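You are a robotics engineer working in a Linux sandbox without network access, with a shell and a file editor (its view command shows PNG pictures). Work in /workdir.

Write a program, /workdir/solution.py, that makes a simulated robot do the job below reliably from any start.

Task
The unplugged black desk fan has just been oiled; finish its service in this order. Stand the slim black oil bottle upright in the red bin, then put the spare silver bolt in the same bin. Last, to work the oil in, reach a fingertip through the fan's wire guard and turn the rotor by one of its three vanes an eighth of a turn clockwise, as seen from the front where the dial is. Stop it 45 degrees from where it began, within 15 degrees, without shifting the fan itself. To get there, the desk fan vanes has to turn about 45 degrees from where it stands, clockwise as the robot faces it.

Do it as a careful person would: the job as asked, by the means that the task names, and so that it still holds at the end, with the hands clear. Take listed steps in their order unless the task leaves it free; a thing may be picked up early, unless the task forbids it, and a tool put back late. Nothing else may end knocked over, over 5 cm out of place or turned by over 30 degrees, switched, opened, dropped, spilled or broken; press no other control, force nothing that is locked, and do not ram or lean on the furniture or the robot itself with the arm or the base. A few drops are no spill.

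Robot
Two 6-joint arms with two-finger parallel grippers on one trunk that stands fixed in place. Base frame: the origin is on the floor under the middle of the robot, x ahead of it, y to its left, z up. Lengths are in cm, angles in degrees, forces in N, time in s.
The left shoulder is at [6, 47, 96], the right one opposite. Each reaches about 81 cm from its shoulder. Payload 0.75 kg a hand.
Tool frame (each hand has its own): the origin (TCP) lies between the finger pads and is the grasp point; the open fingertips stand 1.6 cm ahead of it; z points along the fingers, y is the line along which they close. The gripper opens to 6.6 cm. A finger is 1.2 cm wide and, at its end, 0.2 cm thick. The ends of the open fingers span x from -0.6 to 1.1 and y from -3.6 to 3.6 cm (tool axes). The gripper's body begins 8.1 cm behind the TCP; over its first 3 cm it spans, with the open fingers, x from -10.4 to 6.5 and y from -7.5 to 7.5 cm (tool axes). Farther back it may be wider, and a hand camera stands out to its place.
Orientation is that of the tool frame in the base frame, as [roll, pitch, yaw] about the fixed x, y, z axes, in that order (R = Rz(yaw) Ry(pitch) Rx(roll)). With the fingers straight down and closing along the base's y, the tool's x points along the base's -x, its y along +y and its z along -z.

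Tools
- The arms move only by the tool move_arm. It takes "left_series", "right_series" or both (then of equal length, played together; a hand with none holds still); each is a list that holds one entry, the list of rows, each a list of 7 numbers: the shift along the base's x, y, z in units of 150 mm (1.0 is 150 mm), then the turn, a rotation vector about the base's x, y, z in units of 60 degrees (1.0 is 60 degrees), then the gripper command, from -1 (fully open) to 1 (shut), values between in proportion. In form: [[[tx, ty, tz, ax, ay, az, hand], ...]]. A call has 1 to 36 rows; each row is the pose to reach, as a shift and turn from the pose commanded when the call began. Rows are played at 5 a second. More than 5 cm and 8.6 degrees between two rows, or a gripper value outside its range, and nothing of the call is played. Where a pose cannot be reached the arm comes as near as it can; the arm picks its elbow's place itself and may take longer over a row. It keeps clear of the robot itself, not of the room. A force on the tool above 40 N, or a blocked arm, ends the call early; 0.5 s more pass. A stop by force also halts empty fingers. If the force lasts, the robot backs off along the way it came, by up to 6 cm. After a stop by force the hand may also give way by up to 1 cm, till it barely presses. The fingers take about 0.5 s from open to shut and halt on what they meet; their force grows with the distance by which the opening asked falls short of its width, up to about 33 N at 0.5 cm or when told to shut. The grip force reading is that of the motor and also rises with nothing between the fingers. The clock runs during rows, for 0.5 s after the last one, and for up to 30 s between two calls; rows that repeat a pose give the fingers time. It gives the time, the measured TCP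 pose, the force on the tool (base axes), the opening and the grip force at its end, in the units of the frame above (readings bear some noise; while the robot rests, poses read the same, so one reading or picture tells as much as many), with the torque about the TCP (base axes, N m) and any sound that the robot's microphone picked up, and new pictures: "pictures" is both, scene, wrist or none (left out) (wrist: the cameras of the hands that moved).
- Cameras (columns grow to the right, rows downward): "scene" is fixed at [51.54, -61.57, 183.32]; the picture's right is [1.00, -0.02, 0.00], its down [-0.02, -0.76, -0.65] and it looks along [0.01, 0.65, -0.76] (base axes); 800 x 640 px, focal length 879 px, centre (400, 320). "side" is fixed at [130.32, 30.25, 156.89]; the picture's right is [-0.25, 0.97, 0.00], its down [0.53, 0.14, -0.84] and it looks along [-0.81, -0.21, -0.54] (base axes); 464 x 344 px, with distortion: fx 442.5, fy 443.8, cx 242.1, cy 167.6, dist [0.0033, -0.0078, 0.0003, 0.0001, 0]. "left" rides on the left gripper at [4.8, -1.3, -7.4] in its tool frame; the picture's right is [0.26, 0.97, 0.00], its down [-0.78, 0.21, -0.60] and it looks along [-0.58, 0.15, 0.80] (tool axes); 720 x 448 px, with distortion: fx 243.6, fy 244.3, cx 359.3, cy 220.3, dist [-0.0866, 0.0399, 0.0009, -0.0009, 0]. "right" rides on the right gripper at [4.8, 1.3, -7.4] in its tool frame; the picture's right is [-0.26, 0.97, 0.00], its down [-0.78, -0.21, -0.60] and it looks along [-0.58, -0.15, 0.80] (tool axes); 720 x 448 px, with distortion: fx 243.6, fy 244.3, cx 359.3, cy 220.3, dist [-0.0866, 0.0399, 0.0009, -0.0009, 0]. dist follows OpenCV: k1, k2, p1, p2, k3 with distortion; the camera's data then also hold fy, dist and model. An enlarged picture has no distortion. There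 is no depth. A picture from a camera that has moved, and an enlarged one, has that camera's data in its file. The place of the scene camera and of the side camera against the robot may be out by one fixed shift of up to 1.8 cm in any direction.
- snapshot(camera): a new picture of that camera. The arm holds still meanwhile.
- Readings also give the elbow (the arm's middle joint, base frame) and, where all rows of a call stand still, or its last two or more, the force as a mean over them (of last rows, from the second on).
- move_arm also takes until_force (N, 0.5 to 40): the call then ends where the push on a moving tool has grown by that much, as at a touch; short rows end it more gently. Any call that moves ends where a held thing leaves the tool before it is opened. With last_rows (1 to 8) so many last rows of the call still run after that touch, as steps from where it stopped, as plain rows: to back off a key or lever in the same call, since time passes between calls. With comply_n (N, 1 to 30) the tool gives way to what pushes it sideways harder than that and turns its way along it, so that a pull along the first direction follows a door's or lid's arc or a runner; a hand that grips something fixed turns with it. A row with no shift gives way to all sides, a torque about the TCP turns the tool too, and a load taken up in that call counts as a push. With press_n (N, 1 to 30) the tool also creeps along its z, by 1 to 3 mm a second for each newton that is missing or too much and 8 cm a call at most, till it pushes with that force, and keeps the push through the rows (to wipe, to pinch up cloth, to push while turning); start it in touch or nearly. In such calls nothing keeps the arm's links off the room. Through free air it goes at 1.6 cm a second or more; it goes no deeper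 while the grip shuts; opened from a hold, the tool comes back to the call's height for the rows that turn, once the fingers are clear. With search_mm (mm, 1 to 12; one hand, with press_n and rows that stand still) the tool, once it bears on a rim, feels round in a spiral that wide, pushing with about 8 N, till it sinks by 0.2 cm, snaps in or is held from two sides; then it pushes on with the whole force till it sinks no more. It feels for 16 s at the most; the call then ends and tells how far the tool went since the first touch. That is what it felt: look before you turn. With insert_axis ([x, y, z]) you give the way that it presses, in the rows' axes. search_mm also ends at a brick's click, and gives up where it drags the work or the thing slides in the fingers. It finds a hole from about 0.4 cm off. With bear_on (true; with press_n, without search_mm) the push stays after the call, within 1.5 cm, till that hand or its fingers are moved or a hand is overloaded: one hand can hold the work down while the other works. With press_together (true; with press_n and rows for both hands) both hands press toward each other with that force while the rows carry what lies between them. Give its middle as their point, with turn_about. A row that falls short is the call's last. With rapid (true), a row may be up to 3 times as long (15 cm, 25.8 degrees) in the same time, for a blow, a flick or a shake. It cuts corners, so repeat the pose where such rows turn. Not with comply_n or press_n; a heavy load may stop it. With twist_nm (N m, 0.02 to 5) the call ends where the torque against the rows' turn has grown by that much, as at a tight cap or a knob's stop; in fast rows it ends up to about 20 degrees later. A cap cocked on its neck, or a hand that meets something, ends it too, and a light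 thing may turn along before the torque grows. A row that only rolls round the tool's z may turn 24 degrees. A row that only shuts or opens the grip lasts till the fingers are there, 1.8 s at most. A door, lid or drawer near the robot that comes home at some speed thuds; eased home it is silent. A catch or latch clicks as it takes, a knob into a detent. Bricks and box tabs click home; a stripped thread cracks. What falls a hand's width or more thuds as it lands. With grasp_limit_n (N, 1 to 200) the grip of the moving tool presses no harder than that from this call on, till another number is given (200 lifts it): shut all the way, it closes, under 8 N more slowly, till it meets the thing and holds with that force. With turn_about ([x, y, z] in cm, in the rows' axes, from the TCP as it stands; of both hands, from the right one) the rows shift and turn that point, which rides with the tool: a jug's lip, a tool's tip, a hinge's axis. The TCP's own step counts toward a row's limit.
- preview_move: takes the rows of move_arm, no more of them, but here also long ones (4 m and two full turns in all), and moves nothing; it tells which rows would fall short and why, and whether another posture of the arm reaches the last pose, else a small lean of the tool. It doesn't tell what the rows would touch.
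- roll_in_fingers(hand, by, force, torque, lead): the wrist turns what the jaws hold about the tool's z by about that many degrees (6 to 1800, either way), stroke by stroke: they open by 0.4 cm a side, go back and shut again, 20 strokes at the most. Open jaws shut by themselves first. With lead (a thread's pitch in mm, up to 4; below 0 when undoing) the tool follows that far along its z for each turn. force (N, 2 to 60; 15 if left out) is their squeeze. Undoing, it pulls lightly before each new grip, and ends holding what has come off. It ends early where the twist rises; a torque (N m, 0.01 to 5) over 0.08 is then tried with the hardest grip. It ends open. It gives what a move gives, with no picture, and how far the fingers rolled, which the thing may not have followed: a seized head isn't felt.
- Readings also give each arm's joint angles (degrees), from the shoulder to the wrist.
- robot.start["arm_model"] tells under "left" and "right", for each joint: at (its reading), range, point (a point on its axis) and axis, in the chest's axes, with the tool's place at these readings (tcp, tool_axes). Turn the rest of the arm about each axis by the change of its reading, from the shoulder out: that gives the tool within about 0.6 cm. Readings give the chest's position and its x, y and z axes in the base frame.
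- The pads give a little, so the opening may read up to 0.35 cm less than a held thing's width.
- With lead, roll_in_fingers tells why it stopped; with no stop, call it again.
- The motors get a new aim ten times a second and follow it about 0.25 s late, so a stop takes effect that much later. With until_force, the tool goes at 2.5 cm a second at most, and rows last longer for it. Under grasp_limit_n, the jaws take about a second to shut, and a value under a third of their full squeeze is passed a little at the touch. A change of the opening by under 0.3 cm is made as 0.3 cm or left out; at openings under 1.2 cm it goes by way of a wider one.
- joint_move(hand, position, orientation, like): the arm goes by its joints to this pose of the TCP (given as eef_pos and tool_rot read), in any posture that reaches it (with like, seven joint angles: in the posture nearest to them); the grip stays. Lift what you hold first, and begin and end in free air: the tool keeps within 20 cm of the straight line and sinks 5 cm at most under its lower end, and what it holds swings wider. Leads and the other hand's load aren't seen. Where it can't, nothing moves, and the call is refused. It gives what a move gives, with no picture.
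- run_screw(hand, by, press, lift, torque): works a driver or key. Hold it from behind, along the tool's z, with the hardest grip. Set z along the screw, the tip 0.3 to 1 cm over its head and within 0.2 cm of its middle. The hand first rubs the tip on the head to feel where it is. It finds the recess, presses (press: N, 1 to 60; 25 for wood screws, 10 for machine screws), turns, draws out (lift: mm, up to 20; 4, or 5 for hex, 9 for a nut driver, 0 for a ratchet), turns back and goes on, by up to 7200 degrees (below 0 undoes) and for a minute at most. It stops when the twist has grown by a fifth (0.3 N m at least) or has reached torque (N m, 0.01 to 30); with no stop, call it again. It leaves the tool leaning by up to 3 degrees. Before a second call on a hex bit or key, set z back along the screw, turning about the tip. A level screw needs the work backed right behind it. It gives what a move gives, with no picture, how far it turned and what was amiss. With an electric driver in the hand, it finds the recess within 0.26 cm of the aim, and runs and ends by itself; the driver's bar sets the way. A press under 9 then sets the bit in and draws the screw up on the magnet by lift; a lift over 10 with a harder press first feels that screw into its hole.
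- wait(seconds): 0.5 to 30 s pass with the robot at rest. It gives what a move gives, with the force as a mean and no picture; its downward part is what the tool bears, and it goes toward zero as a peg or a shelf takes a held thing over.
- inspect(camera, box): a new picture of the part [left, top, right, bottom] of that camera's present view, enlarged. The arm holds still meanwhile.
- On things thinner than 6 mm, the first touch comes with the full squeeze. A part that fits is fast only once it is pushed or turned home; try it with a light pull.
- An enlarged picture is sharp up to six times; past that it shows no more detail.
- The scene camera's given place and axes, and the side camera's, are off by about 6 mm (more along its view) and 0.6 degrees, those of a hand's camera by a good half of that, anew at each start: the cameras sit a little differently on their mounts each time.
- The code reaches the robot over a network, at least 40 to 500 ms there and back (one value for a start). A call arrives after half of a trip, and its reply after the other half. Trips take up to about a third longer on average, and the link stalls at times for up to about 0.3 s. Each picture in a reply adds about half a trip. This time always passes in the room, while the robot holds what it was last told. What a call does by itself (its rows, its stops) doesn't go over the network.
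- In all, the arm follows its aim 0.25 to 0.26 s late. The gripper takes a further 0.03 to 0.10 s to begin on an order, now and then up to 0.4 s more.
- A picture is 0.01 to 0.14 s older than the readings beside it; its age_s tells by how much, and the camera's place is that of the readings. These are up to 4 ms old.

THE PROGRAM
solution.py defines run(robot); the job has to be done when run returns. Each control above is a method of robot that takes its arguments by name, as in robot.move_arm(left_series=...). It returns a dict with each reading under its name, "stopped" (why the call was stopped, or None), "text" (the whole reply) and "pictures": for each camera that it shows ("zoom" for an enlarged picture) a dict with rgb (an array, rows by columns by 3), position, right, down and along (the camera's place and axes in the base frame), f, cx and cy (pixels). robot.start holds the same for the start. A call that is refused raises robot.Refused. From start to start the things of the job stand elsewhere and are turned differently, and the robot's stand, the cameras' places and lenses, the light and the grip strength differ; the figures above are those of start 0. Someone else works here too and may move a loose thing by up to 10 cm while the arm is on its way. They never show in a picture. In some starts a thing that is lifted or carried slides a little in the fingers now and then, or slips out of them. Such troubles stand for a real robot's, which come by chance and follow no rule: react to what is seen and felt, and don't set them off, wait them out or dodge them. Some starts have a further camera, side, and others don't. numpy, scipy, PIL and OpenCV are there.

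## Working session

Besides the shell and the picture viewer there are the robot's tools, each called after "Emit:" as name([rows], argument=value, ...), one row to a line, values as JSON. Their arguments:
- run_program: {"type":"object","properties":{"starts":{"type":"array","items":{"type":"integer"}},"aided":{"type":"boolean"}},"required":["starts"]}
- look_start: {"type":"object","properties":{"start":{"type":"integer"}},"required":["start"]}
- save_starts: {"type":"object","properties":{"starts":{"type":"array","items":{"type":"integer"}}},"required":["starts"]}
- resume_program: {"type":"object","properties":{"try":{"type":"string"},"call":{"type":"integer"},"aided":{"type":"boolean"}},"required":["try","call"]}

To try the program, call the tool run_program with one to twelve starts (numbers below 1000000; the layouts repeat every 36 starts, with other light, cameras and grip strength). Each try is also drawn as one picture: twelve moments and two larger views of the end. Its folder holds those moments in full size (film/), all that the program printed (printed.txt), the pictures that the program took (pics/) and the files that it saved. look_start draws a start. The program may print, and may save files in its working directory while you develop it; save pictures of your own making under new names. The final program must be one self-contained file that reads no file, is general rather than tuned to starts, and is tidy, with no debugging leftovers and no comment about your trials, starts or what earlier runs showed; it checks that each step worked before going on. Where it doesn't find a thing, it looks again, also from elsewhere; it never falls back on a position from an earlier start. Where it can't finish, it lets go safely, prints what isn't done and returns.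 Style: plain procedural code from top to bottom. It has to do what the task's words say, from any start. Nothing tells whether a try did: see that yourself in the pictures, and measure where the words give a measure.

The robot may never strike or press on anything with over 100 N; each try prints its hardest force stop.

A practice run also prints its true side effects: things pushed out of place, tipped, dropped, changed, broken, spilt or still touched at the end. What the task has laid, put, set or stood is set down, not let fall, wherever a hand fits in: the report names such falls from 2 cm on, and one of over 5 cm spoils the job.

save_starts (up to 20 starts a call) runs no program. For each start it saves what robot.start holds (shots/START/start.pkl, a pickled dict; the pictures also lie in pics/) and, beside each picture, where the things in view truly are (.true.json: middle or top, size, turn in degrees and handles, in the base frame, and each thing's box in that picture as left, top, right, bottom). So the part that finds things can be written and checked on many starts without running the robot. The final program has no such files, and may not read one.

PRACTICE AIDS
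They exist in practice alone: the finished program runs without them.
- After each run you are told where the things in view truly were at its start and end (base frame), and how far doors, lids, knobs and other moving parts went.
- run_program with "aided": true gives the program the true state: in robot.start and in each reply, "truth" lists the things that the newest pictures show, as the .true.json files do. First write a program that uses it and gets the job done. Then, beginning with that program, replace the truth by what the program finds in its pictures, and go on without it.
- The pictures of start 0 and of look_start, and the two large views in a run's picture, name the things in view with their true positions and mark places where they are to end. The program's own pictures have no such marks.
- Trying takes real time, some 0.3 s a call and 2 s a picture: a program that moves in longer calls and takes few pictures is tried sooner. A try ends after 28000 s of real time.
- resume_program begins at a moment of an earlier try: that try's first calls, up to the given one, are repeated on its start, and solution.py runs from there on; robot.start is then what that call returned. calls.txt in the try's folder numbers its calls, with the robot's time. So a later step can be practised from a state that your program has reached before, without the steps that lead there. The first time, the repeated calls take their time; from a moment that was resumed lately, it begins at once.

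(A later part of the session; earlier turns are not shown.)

View /workdir/runs/058_start7005/film.png

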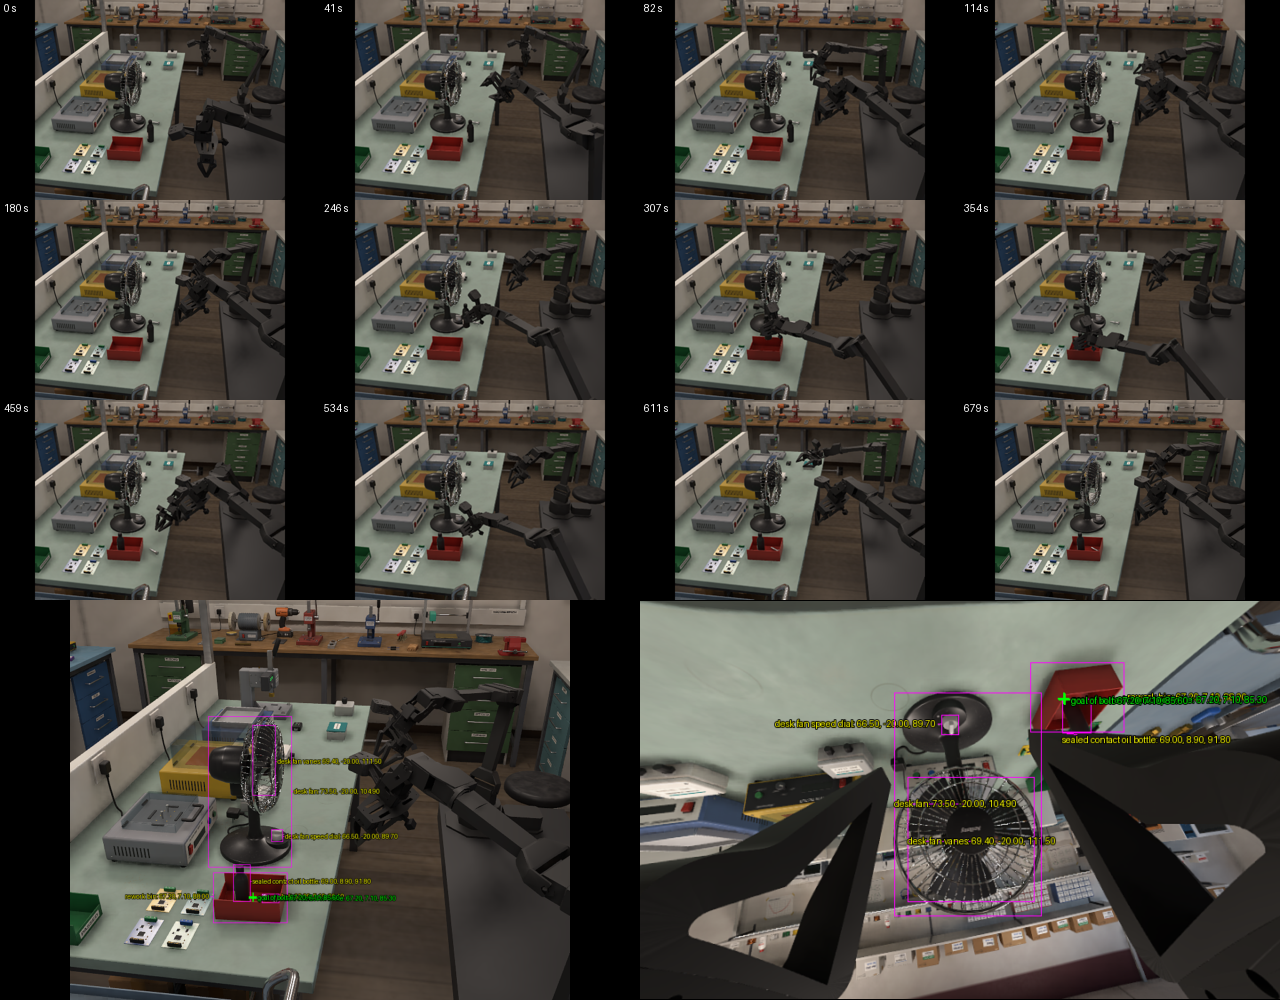

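View /workdir/runs/058_start7311/film.png

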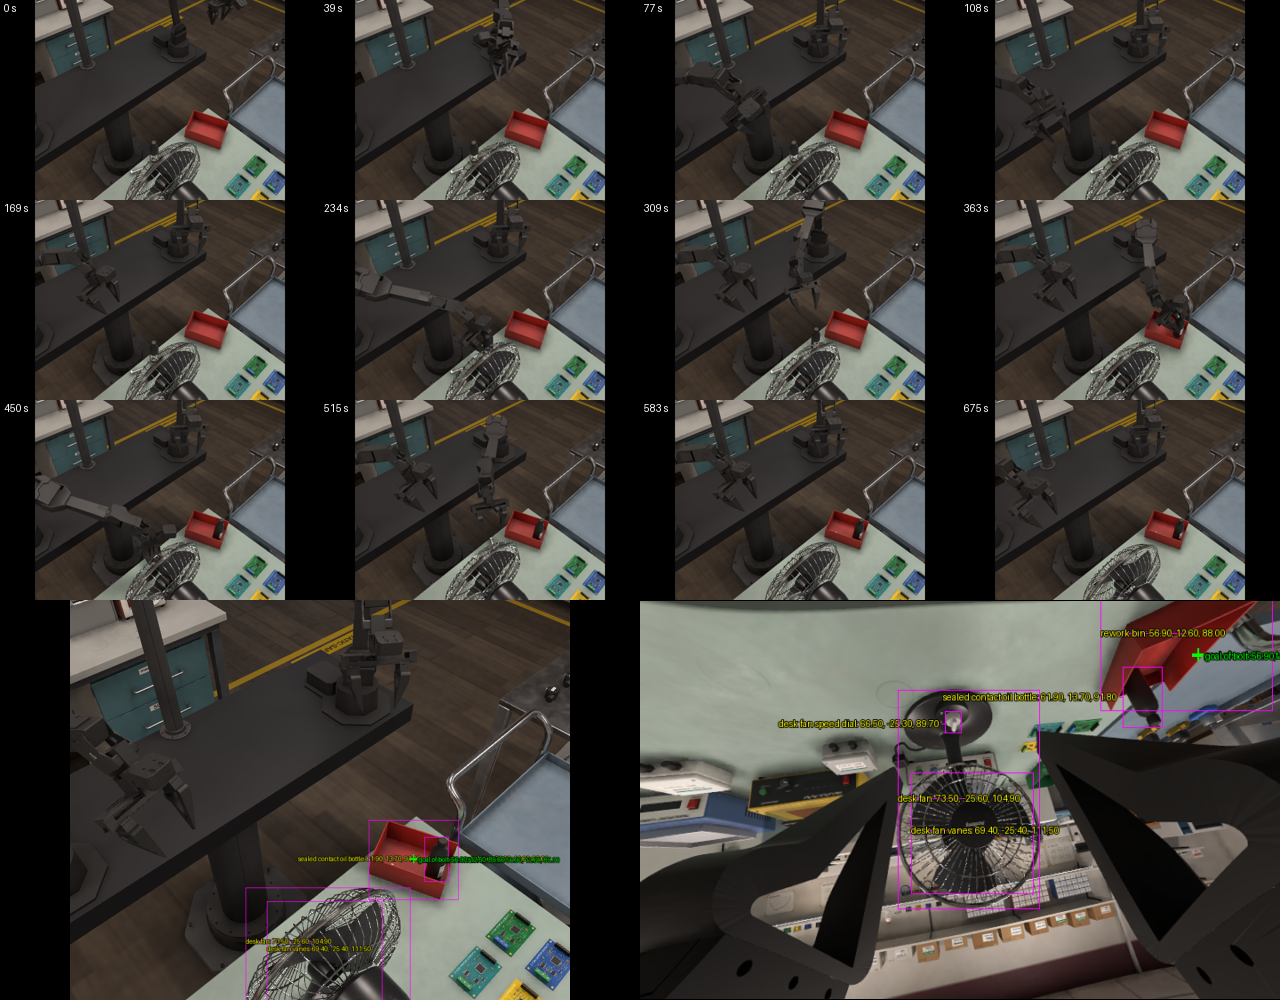

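```bash
cd /workdir && ls runs/058_start7005 && head -c 1500 runs/058_start7005/calls.txt && echo && grep -n -B3 -A3 wait runs/058_start7157/calls.txt | cut -c1-220; grep -n -B3 -A3 wait runs/058_start7233/calls.txt | cut -c1-220
```

```text
calls.txt
film
film.png
pics
printed.txt
solution.py
1 18.6 s move_arm
2 19.5 s move_arm
3 28.8 s move_arm
4 29.7 s move_arm
5 40.8 s move_arm
6 43.9 s move_arm
7 44.8 s move_arm
8 53.8 s move_arm
9 54.8 s move_arm
10 63.1 s move_arm
11 64.0 s move_arm
12 73.0 s move_arm
13 81.7 s move_arm
14 82.6 s move_arm
15 91.6 s move_arm
16 92.7 s move_arm
17 101.6 s move_arm
18 102.5 s move_arm
19 114.1 s move_arm
20 117.2 s move_arm
21 118.1 s move_arm
22 127.2 s move_arm
23 128.2 s move_arm
24 139.8 s move_arm
25 142.9 s move_arm
26 178.1 s move_arm
27 179.0 s move_arm
28 180.0 s move_arm
29 180.3 s snapshot
30 180.6 s snapshot
31 216.4 s move_arm
32 217.4 s move_arm
33 219.9 s move_arm
34 220.8 s move_arm
35 223.0 s move_arm
36 224.7 s move_arm
37 228.8 s move_arm
38 229.8 s move_arm
39 232.1 s move_arm
40 233.0 s move_arm
41 245.6 s move_arm
42 246.5 s move_arm
43 249.4 s move_arm
44 250.3 s move_arm
45 253.3 s move_arm
46 254.2 s move_arm
47 255.9 s move_arm
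48 256.2 s snapshot
49 256.6 s snapshot
50 260.4 s move_arm
51 261.3 s move_arm
52 262.2 s move_arm
53 263.1 s move_arm
54 264.0 s move_arm
55 264.9 s move_arm
56 265.8 s move_arm
57 266.7 s move_arm
58 267.6 s move_arm
59 268.5 s move_arm
60 269.4 s move_arm
61 270.3 s move_arm
62 271.3 s move_arm
63 272.2 s move_arm
64 273.1 s move_arm
65 274.0 s move_arm
66 274.9 s move_arm
67 275.9 s move_arm
68 276.8 s move_arm
69 277.6 s move_arm
70 279.2 s move_arm
71 280.2 s move_arm
72 281.1 s move_arm
73 282.1 s move_arm
74 283.0 s move_arm
75 284.0 s move_arm
76 284.9 s move_arm
77 28
149-149 443.9 s move_arm
150-150 446.1 s move_arm
151-151 447.0 s move_arm
152:152 449.2 s wait
153-153 450.9 s move_arm
154-154 452.8 s move_arm
155-155 454.7 s move_arm
68-68 285.6 s move_arm
69-69 286.5 s move_arm
70-70 287.3 s move_arm
71:71 289.4 s wait
72-72 290.2 s move_arm
73-73 291.8 s move_arm
74-74 292.6 s move_arm
--
81-81 298.8 s move_arm
82-82 299.6 s move_arm
83-83 300.6 s move_arm
84:84 302.8 s wait
85-85 303.6 s move_arm
86-86 305.7 s move_arm
87-87 307.6 s move_arm
```

```bash
cd /workdir && wc -l src/*.py && cat mk.sh && sed -n 1,420p solution.py
```

```text
  109 src/a_geom.py
  112 src/b_arm.py
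  131 src/c_cam.py
   73 src/d_fan.py
  170 src/e_things.py
  246 src/f_plan.py
  142 src/g_look.py
   71 src/h_true.py
   80 src/h_xhold.py
  217 src/i_carry.py
  107 src/j_rotor.py
   37 src/z_run.py
 1495 total
#!/bin/bash
# builds solution.py; with an argument, appends that dev file
cd /workdir; cat src/[a-z]_*.py $@ > solution.py; python3 -m py_compile solution.py && wc -l solution.py
"""Finish the service of the desk fan: bottle into the bin, bolt into the bin, rotor turned by 45 degrees.

Lengths are in cm and angles in degrees. A pose is a pair (position, rotation matrix).
"""
import cv2
import numpy as np
from scipy.interpolate import RegularGridInterpolator
from scipy.optimize import least_squares
from scipy.spatial.transform import Rotation

X, Y, Z = np.eye(3)
OPEN, EMPTY = 6.6, 0.5  # The widest opening, and the one below which the fingers hold nothing.
GENTLE, FIRM = 5, 200  # Limits of the grip, in N. The pads are not quite parallel and push a slipping bottle sideways.


class Trouble(Exception):
    """A step cannot be finished."""


# ---------------------------------------------------------------- geometry

def norm(v):
    return np.linalg.norm(v, axis=-1)


def unit(v):
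    v = np.asarray(v, float)
    return v / norm(v)[..., None]


def sind(a):
    return np.sin(np.radians(a))


def cosd(a):
    return np.cos(np.radians(a))


def angle(y, x):
    return np.degrees(np.arctan2(y, x))


def wrap(a, period=360):
    return (a + period / 2) % period - period / 2


def turn(vector):
    """Rotation matrices of rotation vectors."""
    vector = np.asarray(vector, float)
    return Rotation.from_rotvec(vector.reshape(-1, 3), degrees=True).as_matrix().reshape(*vector.shape, 3)


def about(axis, a):
    return turn(np.multiply.outer(a, axis))


def turn_vector(R):
    return Rotation.from_matrix(R).as_rotvec(degrees=True)


def aligning(a, b):
    """The shortest rotations that bring the directions a to the direction b."""
    return turn(unit(np.cross(a, b) + 1e-9) * np.degrees(np.arccos(np.clip(a @ b, -1, 1)))[..., None])


def heading(a):
    return np.stack([cosd(a), sind(a), 0 * np.asarray(a)], -1)


def segment(a, b, count):
    """Points along a straight edge, and its direction at each."""
    a, b = np.array(a, float), np.array(b, float)
    return a + (np.arange(count)[:, None] + 0.5) / count * (b - a), np.tile(unit(b - a), (count, 1))


def joined(parts):
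    return [np.concatenate(column) for column in zip(*parts)]


def placed(points, p, R):
    """Points of a thing's own frame at one or many poses."""
    return points @ np.swapaxes(R, -1, -2) + p[..., None, :]


def raised(pose, up):
    return pose[0] + np.multiply.outer(up, Z), pose[1]


def search(cost, middle, span, count, rounds=40, keep=100, promise=None):
    """Sets of parameters within 'span' of 'middle', the cheapest first, and their costs (differential evolution).
    With a quick measure of 'promise', it begins from the best of ten times as many guesses."""
    random = np.random.default_rng(0)
    low, high = np.subtract(middle, span), np.add(middle, span)
    x = random.uniform(low, high, (10 * count if promise else count, len(low)))
    if promise:
        x = x[np.argsort(-np.concatenate([promise(x[k:k + 10000]) for k in range(0, len(x), 10000)]))[:count]]
    x[0] = middle
    costs = np.concatenate([cost(x[k:k + 1000]) for k in range(0, count, 1000)])
    for _ in range(rounds):
        order = np.argsort(costs)[:keep]
        x, costs = x[order], costs[order]
        leader, a, b = (x[random.integers(top, size=len(x))] for top in (15, len(x), len(x)))
        trial = np.clip(x + random.uniform(0.3, 0.9, (len(x), 1)) * (leader - x + a - b), low, high)
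        trial_costs = cost(trial)
        better = trial_costs < costs
        x[better], costs[better] = trial[better], trial_costs[better]
    return x[np.argsort(costs)], np.sort(costs)


# ---------------------------------------------------------------- arms

def make_arm(start, hand):
    """An arm's dimensions and its state. 'offset' and 'shift' make the readings of its joints and of its place true;
    'lag' is how far each joint rests from its aim after rising and after falling."""
    model = start["arm_model"][hand]
    point = np.array(model["point"])
    upper = point[3] - point[1]
    sign = np.sign(model["axis"][0][2])
    signs = np.array([sign, 1, 1, sign, 1, sign])
    arm = dict(hand=hand, shoulder=point[1] + start["chest position"], upper=norm(upper),
               fore=norm(point[5] - point[3]), tool=norm(model["tcp"] - point[5]),
               crank=angle(np.hypot(*upper[:2]) * np.sign(upper[0]), upper[2]) - model["at"][1],
               limits=np.sort(np.delete(model["range"], 2, 0) * signs[:, None]).T,
               offset=np.zeros(6), shift=np.zeros(3),
               lag=np.array([[-0.16, 0, 0.2, -0.2, 0.05, -0.22], [0.16, 2.3, 1.25, 0.2, 0.55, 0.22]]),
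               way=np.zeros(6), opening=start[hand + "_width"])
    take_reading(arm, start)
    arm["aim"] = arm["q"]
    return arm


def take_reading(arm, reply):
    keys = "_eef_pos", "_tool_rot", "_joint angles", "_width"
    p, rotation, joints, arm["width"] = (reply[arm["hand"] + key] for key in keys)
    R = Rotation.from_euler("xyz", rotation, degrees=True).as_matrix()
    arm["q"] = inverse(arm, p + arm["shift"], R, 1 if joints[5] > 0 else -1) + arm["offset"]
    arm["pose"] = linkage(arm, arm["q"])[2:]


def linkage(arm, q):
    """Elbow, wrist, tool point and tool rotation at joint angles q."""
    waist = about(Z, q[..., 0])
    fore = waist @ about(Y, q[..., 1] + q[..., 2])
    elbow = arm["shoulder"] + arm["upper"] * (waist @ about(Y, q[..., 1] + arm["crank"]))[..., 2]
    wrist = elbow + arm["fore"] * fore[..., 2]
    R = fore @ about(Z, q[..., 3]) @ about(Y, q[..., 4]) @ about(Z, q[..., 5])
    return elbow, wrist, wrist + arm["tool"] * R[..., 2], R


def inverse(arm, p, R, branch=1):
    """Joint angles for tool poses, elbow up. Beyond reach the elbow comes out bent the wrong way."""
    d = p - arm["tool"] * R[..., 2] - arm["shoulder"]
    a, b = arm["upper"], arm["fore"]
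    short = ((a + b) ** 2 - norm(d) ** 2) / (2 * a * b)
    bend = np.sign(short) * np.degrees(np.arccos(np.maximum(1 - np.abs(short), -1)))
    waist = angle(d[..., 1], d[..., 0])
    lean = angle(norm(d[..., :2]), d[..., 2]) - angle(b * sind(bend), a + b * cosd(bend))
    W = np.swapaxes(about(Z, waist) @ about(Y, lean + bend), -1, -2) @ R
    return np.stack([waist, lean - arm["crank"], bend + arm["crank"],
                     angle(branch * W[..., 1, 2], branch * W[..., 0, 2]),
                     branch * np.degrees(np.arccos(np.clip(W[..., 2, 2], -1, 1))),
                     angle(branch * W[..., 2, 1], -branch * W[..., 2, 0])], -1)


def joint_margin(arm, q):
    """Degrees left to the joint limits, to a straight elbow and to a straight wrist."""
    q = q - arm["offset"]
    to_limit = np.minimum(q - arm["limits"][0], arm["limits"][1] - q).min(-1) - 4
    return np.minimum(to_limit, np.minimum(q[..., 2] - arm["crank"] - 26, q[..., 4] - 10))


def grip_command(arm):
    return float(np.clip(1 - 2 * arm["opening"] / OPEN, -1, 1))


def play(robot, arm, path, opening=None, hold=0, learn=0.7, ease=False, **options):
    """Run through a list of joint angles, aiming past each joint's dead band so that the tool gets there."""
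    hand, before = arm["hand"], arm["q"]
    arm["opening"] = arm["opening"] if opening is None else opening
    aims, way, last = [arm["aim"]], np.zeros(6), arm["q"]
    lag = arm["lag"].mean(0) if ease else arm["q"] - arm["aim"]
    for q in path:
        moves = np.abs(q - last) > 0.04
        way = np.where(moves, np.sign(q - last), way)
        lag = np.where(way > 0, arm["lag"][0], np.where(way < 0, arm["lag"][1], lag))
        last = np.where(moves, q, last)
        _, _, p, R = linkage(arm, np.array([aims[-1], last - lag]))
        count = int(max(norm(p[1] - p[0]) / 4, norm(turn_vector(R[1] @ R[0].T)) / 7.5)) + 1
        aims += list(np.linspace(aims[-1], last - lag, count + 1)[1:])
    aims += [aims[-1]] * hold
    for first in range(0, len(aims) - 1, 36):
        _, _, p, R = linkage(arm, np.array(aims[first:first + 37]) - arm["offset"])
        grip = np.full(len(p) - 1, grip_command(arm))
        rows = np.column_stack([(p[1:] - p[0]) / 15, turn_vector(R[1:] @ R[0].T) / 60, grip])
        reply = robot.move_arm(**{hand + "_series": [rows.tolist()]}, **options)
        take_reading(arm, reply)
        if reply["stopped"] or "out of reach" in reply["text"]:
            arm["aim"], arm["way"] = arm["q"] - arm["lag"].mean(0), np.zeros(6)
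            return False
    arm["aim"] = aims[-1]
    miss = np.clip(arm["q"] - last, -1.5, 1.5) * np.abs(way)
    reversed_nearby = (way * arm["way"] < 0) & (np.abs(arm["q"] - before).max() < 6)
    arm["lag"] += learn * miss * [(way > 0) | ~reversed_nearby, (way < 0) | ~reversed_nearby]
    arm["lag"][1] = np.maximum(arm["lag"][1], arm["lag"][0] + 0.1)
    arm["way"] = np.where(way != 0, way, arm["way"])
    return True


def straight(arm, start, goal, step):
    """Joint angles along the straight way between two tool poses."""
    shift, swing = goal[0] - start[0], turn_vector(goal[1] @ start[1].T)
    count = int(max(norm(shift) / step, norm(swing) / (2.5 * step))) + 1
    share = np.arange(1, count + 1)[:, None] / count
    return inverse(arm, start[0] + share * shift, turn(share * swing) @ start[1])


def move(robot, arm, goal, step=2.0, **options):
    """Go straight to a tool pose. Friction alone can cause a stop by force, so the move is taken up once more."""
    return any(play(robot, arm, straight(arm, arm["pose"], goal, step), **options) for _ in range(2))


# ---------------------------------------------------------------- cameras and edge fitting

AXES = ("right", "down", "along")
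BINS = 12


def project(picture, points):
    d = np.asarray(points, float) - picture["position"]
    depth = np.maximum(d @ picture["along"], 0.3)
    x, y = d @ picture["right"] / depth, d @ picture["down"] / depth
    k1, k2, p1, p2, _ = picture.get("dist", np.zeros(5))
    r = np.minimum(x * x + y * y, 4)
    radial = 1 + k1 * r + k2 * r * r
    x, y = x * radial + 2 * p1 * x * y + p2 * (r + 2 * x * x), y * radial + p1 * (r + 2 * y * y) + 2 * p2 * x * y
    return np.stack([picture["f"] * x + picture["cx"], picture.get("fy", picture["f"]) * y + picture["cy"]], -1)


def carried(camera, p, R):
    """The camera after its frame has been turned by R and shifted by p."""
    return {**camera, "position": R @ camera["position"] + p, **{k: R @ camera[k] for k in AXES}}


def edge_maps(rgb, mask):
    """Edge strength, freed of contrast, in one map for each direction."""
    image = cv2.GaussianBlur(np.sqrt(rgb.astype(np.float32) + 4), (0, 0), 0.7)
    gx, gy = cv2.Sobel(image, -1, 1, 0) / 8, cv2.Sobel(image, -1, 0, 1) / 8
    xx, yy, xy = (gx * gx).mean(2), (gy * gy).mean(2), (gx * gy).mean(2)
    energy = xx + yy + 1e-9
    strength = mask * energy / (cv2.GaussianBlur(energy, (0, 0), 2.5) + 4 * np.percentile(energy, 20) + 0.002)
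    return [(strength * (0.5 + 0.5 * ((xx - yy) * cosd(a) + 2 * xy * sind(a)) / energy) ** 6).astype(np.float32)
            for a in np.arange(BINS) * 360 / BINS]


def edge_field(maps, blur):
    around = (2 * int(3 * blur + 4) + 1,) * 2
    field = np.array([cv2.GaussianBlur(m, (0, 0), blur) - 0.6 * cv2.blur(m, around) for m in maps])
    field[:, [0, -1]] = 0
    return field * np.float32(np.hypot(blur, 1))


def edge_response(field, pixels, normals):
    height = field.shape[1]
    layer = np.round(angle(normals[..., 1], normals[..., 0]) * BINS / 180) % BINS
    u, v = pixels[..., 0] - 0.5, np.clip(pixels[..., 1] - 0.5, 0, height - 1) + layer * height
    return cv2.remap(field.reshape(BINS * height, -1), u.astype(np.float32), v.astype(np.float32), cv2.INTER_LINEAR)


def edge_pixels(picture, points, tangents):
    pixels = project(picture, points)
    along = unit(project(picture, points + 0.01 * tangents) - pixels + 1e-12)
    return pixels, along[..., ::-1] * [-1, 1]


def fit_edges(picture, model, spread, blurs, starts=100, mask=1):
    """Parameters, near zero by 'spread', that lay model(parameters) = (points, tangents, weights) on the edges."""
    spread, size = np.array(spread, float), len(spread)
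    trials = np.random.default_rng(0).normal(size=(starts, size))
    trials[0] = best = np.zeros(size)
    maps = edge_maps(picture["rgb"], mask)
    for blur in blurs:
        field = edge_field(maps, blur)
        points, tangents, weights = model(best * spread)
        pixels, normals = edge_pixels(picture, points, tangents)
        slope = np.stack([100 * (project(picture, model((best + 0.01 * e) * spread)[0]) - pixels)
                          for e in np.eye(size)], -1)
        across = np.einsum("pk,pkn->pn", normals, slope)
        products = (across[:, :, None] * across[:, None]).reshape(len(points), -1)
        prior = weights.sum() / 300
        for _ in range(10):
            places = pixels + ((trials - best) @ slope.reshape(-1, size).T).reshape(len(trials), -1, 2)
            here, ahead, behind = [weights * edge_response(field, places + k * normals, normals)
                                   for k in (0, 0.5, -0.5)]
            curvature = ((np.maximum(here, 0) + 0.03 * weights) @ products).reshape(-1, size, size) / (blur * blur + 1)
            pull = (ahead - behind) @ across - prior * trials
            trials = trials + np.linalg.solve(curvature + prior * np.eye(size), pull[..., None])[..., 0]
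        scores = here.sum(1) - 0.5 * prior * (trials ** 2).sum(1)
        trials = trials[np.argsort(-scores)[:max(3, len(trials) // 3)]]
        best = trials[0]
    return best * spread, scores.max() / weights.sum()


# ---------------------------------------------------------------- hand cameras

FINGER_EDGES = [((0.86, 0, 1.62), (-0.11, 0, 1.6), 12), ((0.86, 0.18, 1.62), (1.72, 2.08, -2.7), 30),
                ((-0.11, -0.02, 1.6), (-2.4, 0.62, -4.68), 30), ((0.24, 0.17, -0.13), (-1.69, 0.7, -5.52), 15),
                ((-1.69, 0.7, -5.52), (0.29, 0.73, -5.51), 10), ((0.24, 0.17, -0.13), (0.82, 0.49, -3.2), 10)]
FINGER_HULLS = [[(1, -0.2, 1.8), (-0.3, -0.2, 1.8), (1, 0.3, 1.8), (-2.8, 0.4, -5.5), (2.1, 2.7, -3.7),
                 (2.1, 0.5, -3.7), (-2, 3, -5.5)],
                [(2.1, 2.7, -3.7), (2.1, 0.5, -3.7), (3.3, 0.6, -4.6), (3.3, 3, -4.6), (3.3, 0.6, -6), (2.5, 3, -6),
                 (-2.8, 0.4, -5.5), (-2, 3, -6)]]


def find_mount(arm, picture):
    """Find the hand camera's true place on the tool from the fingers in its picture."""
    p, R = arm["pose"]
    camera = carried(picture, -R.T @ p, R.T)
    points, tangents = joined([segment(*edge) for edge in FINGER_EDGES])
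    points = points + Y * arm["width"] / 2
    points, tangents = [np.r_[v, v * [1, -1, 1]] for v in (points, tangents)]
    eye = camera["position"]

    def model(x):
        return (points - eye) @ turn(x[:3]).T + eye + x[3:], tangents, np.ones(len(points))

    x, _ = fit_edges(camera, model, [0.35, 0.35, 0.35, 0.4, 0.3, 0.45], (8, 4, 2, 1))
    back = turn(-x[:3])
    arm["mount"] = {"position": eye - back @ x[3:], **{k: back @ camera[k] for k in AXES}}


def tool_view(arm, picture):
    """A hand camera's picture with its true place on the tool, and a mask of what the fingers leave free."""
    view = {**picture, **arm["mount"], "free": np.ones(picture["rgb"].shape[:2], np.uint8)}
    for hull in FINGER_HULLS:
        for side in (-1, 1):
            outline = project(view, (hull + Y * arm["width"] / 2) * [1, side, 1])
            cv2.fillConvexPoly(view["free"], cv2.convexHull(outline.astype(np.int32)), 0)
    return view


def take_picture(robot, arm):
    """Let the arm settle and take a picture with its camera, in the tool frame."""
    reply = robot.move_arm(**{arm["hand"] + "_series": [[[0] * 6 + [grip_command(arm)]]]}, pictures="wrist")
    take_reading(arm, reply)
    return tool_view(arm, reply["pictures"][arm["hand"]])


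def look(robot, arm):
    view = take_picture(robot, arm)
    return carried(view, *arm["pose"])


# ---------------------------------------------------------------- the fan
# Its frame lies in the middle of the guard's rim, with x along the shaft, away from the dial.
# Angles round the shaft count anticlockwise from the right, as seen from the front.

WIRE_PITCH = 7.5
VANE = 34  # The angle from a vane's middle to its edges.


def outward(a):
    return np.stack([0 * np.asarray(a), -cosd(a), sind(a)], -1)


GUARD_HULL = np.concatenate([x * X + r * outward(np.arange(0, 360, 20))
                             for x, r in ((-5.3, 9.5), (-3.3, 13), (0, 14.2), (3.3, 13), (5.3, 9.5))])


def guard_edges():
    """Badge, middle ring, rim and wires: points, tangents, facing, weights and half widths."""
    parts = []
    a = np.arange(0, 360, 2.5)
    for x, r, half, facing, weight in ((-4.38, 3.9, 0, (-1, 0), 1), (-3.76, 8.34, 0, (-1, 0.15), 2),
                                       (0, 13.06, 0.3, (-0.6, 1), 2)):
        parts.append((x * X + r * outward(a), outward(a + 90), unit(facing[0] * X + facing[1] * outward(a)),
                      np.full(len(a), weight), half * (-1) ** np.arange(len(a))))
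    wire = [(-4.18, 4.1), (-3.67, 8.39), (-3.49, 9.77), (-3.14, 10.76), (-2.32, 11.72), (-1.46, 12.27), (-0.49, 12.6)]
    a = np.arange(0, 360, WIRE_PITCH)
    for first, second, count in zip(wire, wire[1:], (4, 1, 1, 1, 1, 1)):
        for (x, r), (dx, dr) in zip(*segment(first, second, count)):
            parts.append((x * X + r * outward(a), dx * X + dr * outward(a), dx * outward(a) - dr * X,
                          np.full(len(a), 1.4 if count == 1 else 1), 0 * a))
    return joined(parts)


def fit_guard(view, fan, pivot, spread, blurs, starts):
    """The fan's pose in a picture, from a guess that is right to 'spread' (degrees about the pivot, cm)."""
    points, tangents, facing, weights, half = guard_edges()
    points, tangents = points @ fan[1].T + fan[0], tangents @ fan[1].T
    to_eye = unit(view["position"] - points)
    weights = weights * np.clip(((facing @ fan[1].T * to_eye).sum(1) + 0.05) / 0.3, 0, 1)
    points = points + half[:, None] * unit(np.cross(tangents, to_eye))
    middle = np.array(view["rgb"].shape[1::-1]) / 2
    in_frame = (np.abs(project(view, points) - middle) < middle + 20).all(1)
    seen = (weights > 0) & in_frame & (to_eye @ view["along"] < -0.3)
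    if seen.sum() < 30:
        return fan, 0
    points, tangents, weights = points[seen] - pivot, tangents[seen], weights[seen]

    def model(x):
        return points @ turn(x[:3]).T + pivot + x[3:], tangents @ turn(x[:3]).T, weights

    x, score = fit_edges(view, model, np.repeat(spread, 3), blurs, starts, view.get("free", 1))
    return (turn(x[:3]) @ (fan[0] - pivot) + pivot + x[3:], turn(x[:3]) @ fan[1]), score


def find_guard(view, fan, pivot):
    """The same from a rough guess."""
    fan, _ = fit_guard(view, fan, pivot, (4, 2), (14, 9, 5, 3), 700)
    return fit_guard(view, fan, fan[0], (3, 0.7), (4, 2.5, 1.5, 1), 300)


def vane_angle(view, fan):
    """Where a vane's middle stands, from -60 to 60 degrees, and how much darker the vanes are than their gaps."""
    trials = np.arange(-60, 60.0)
    side, past, r = np.mgrid[-1:2:2, -7.5:8:1, 6.5:10.6:0.5].reshape(3, -1)
    angles = trials[:, None, None] + np.c_[[0, 120, 240]] + side * (VANE + past)
    points = 1.9 * side[:, None] * X + r[:, None] * outward(angles)
    dark = -np.log(cv2.medianBlur(view["rgb"].mean(2).astype(np.float32), 5) + 15)
    dark[view["free"] == 0] = np.nan
```

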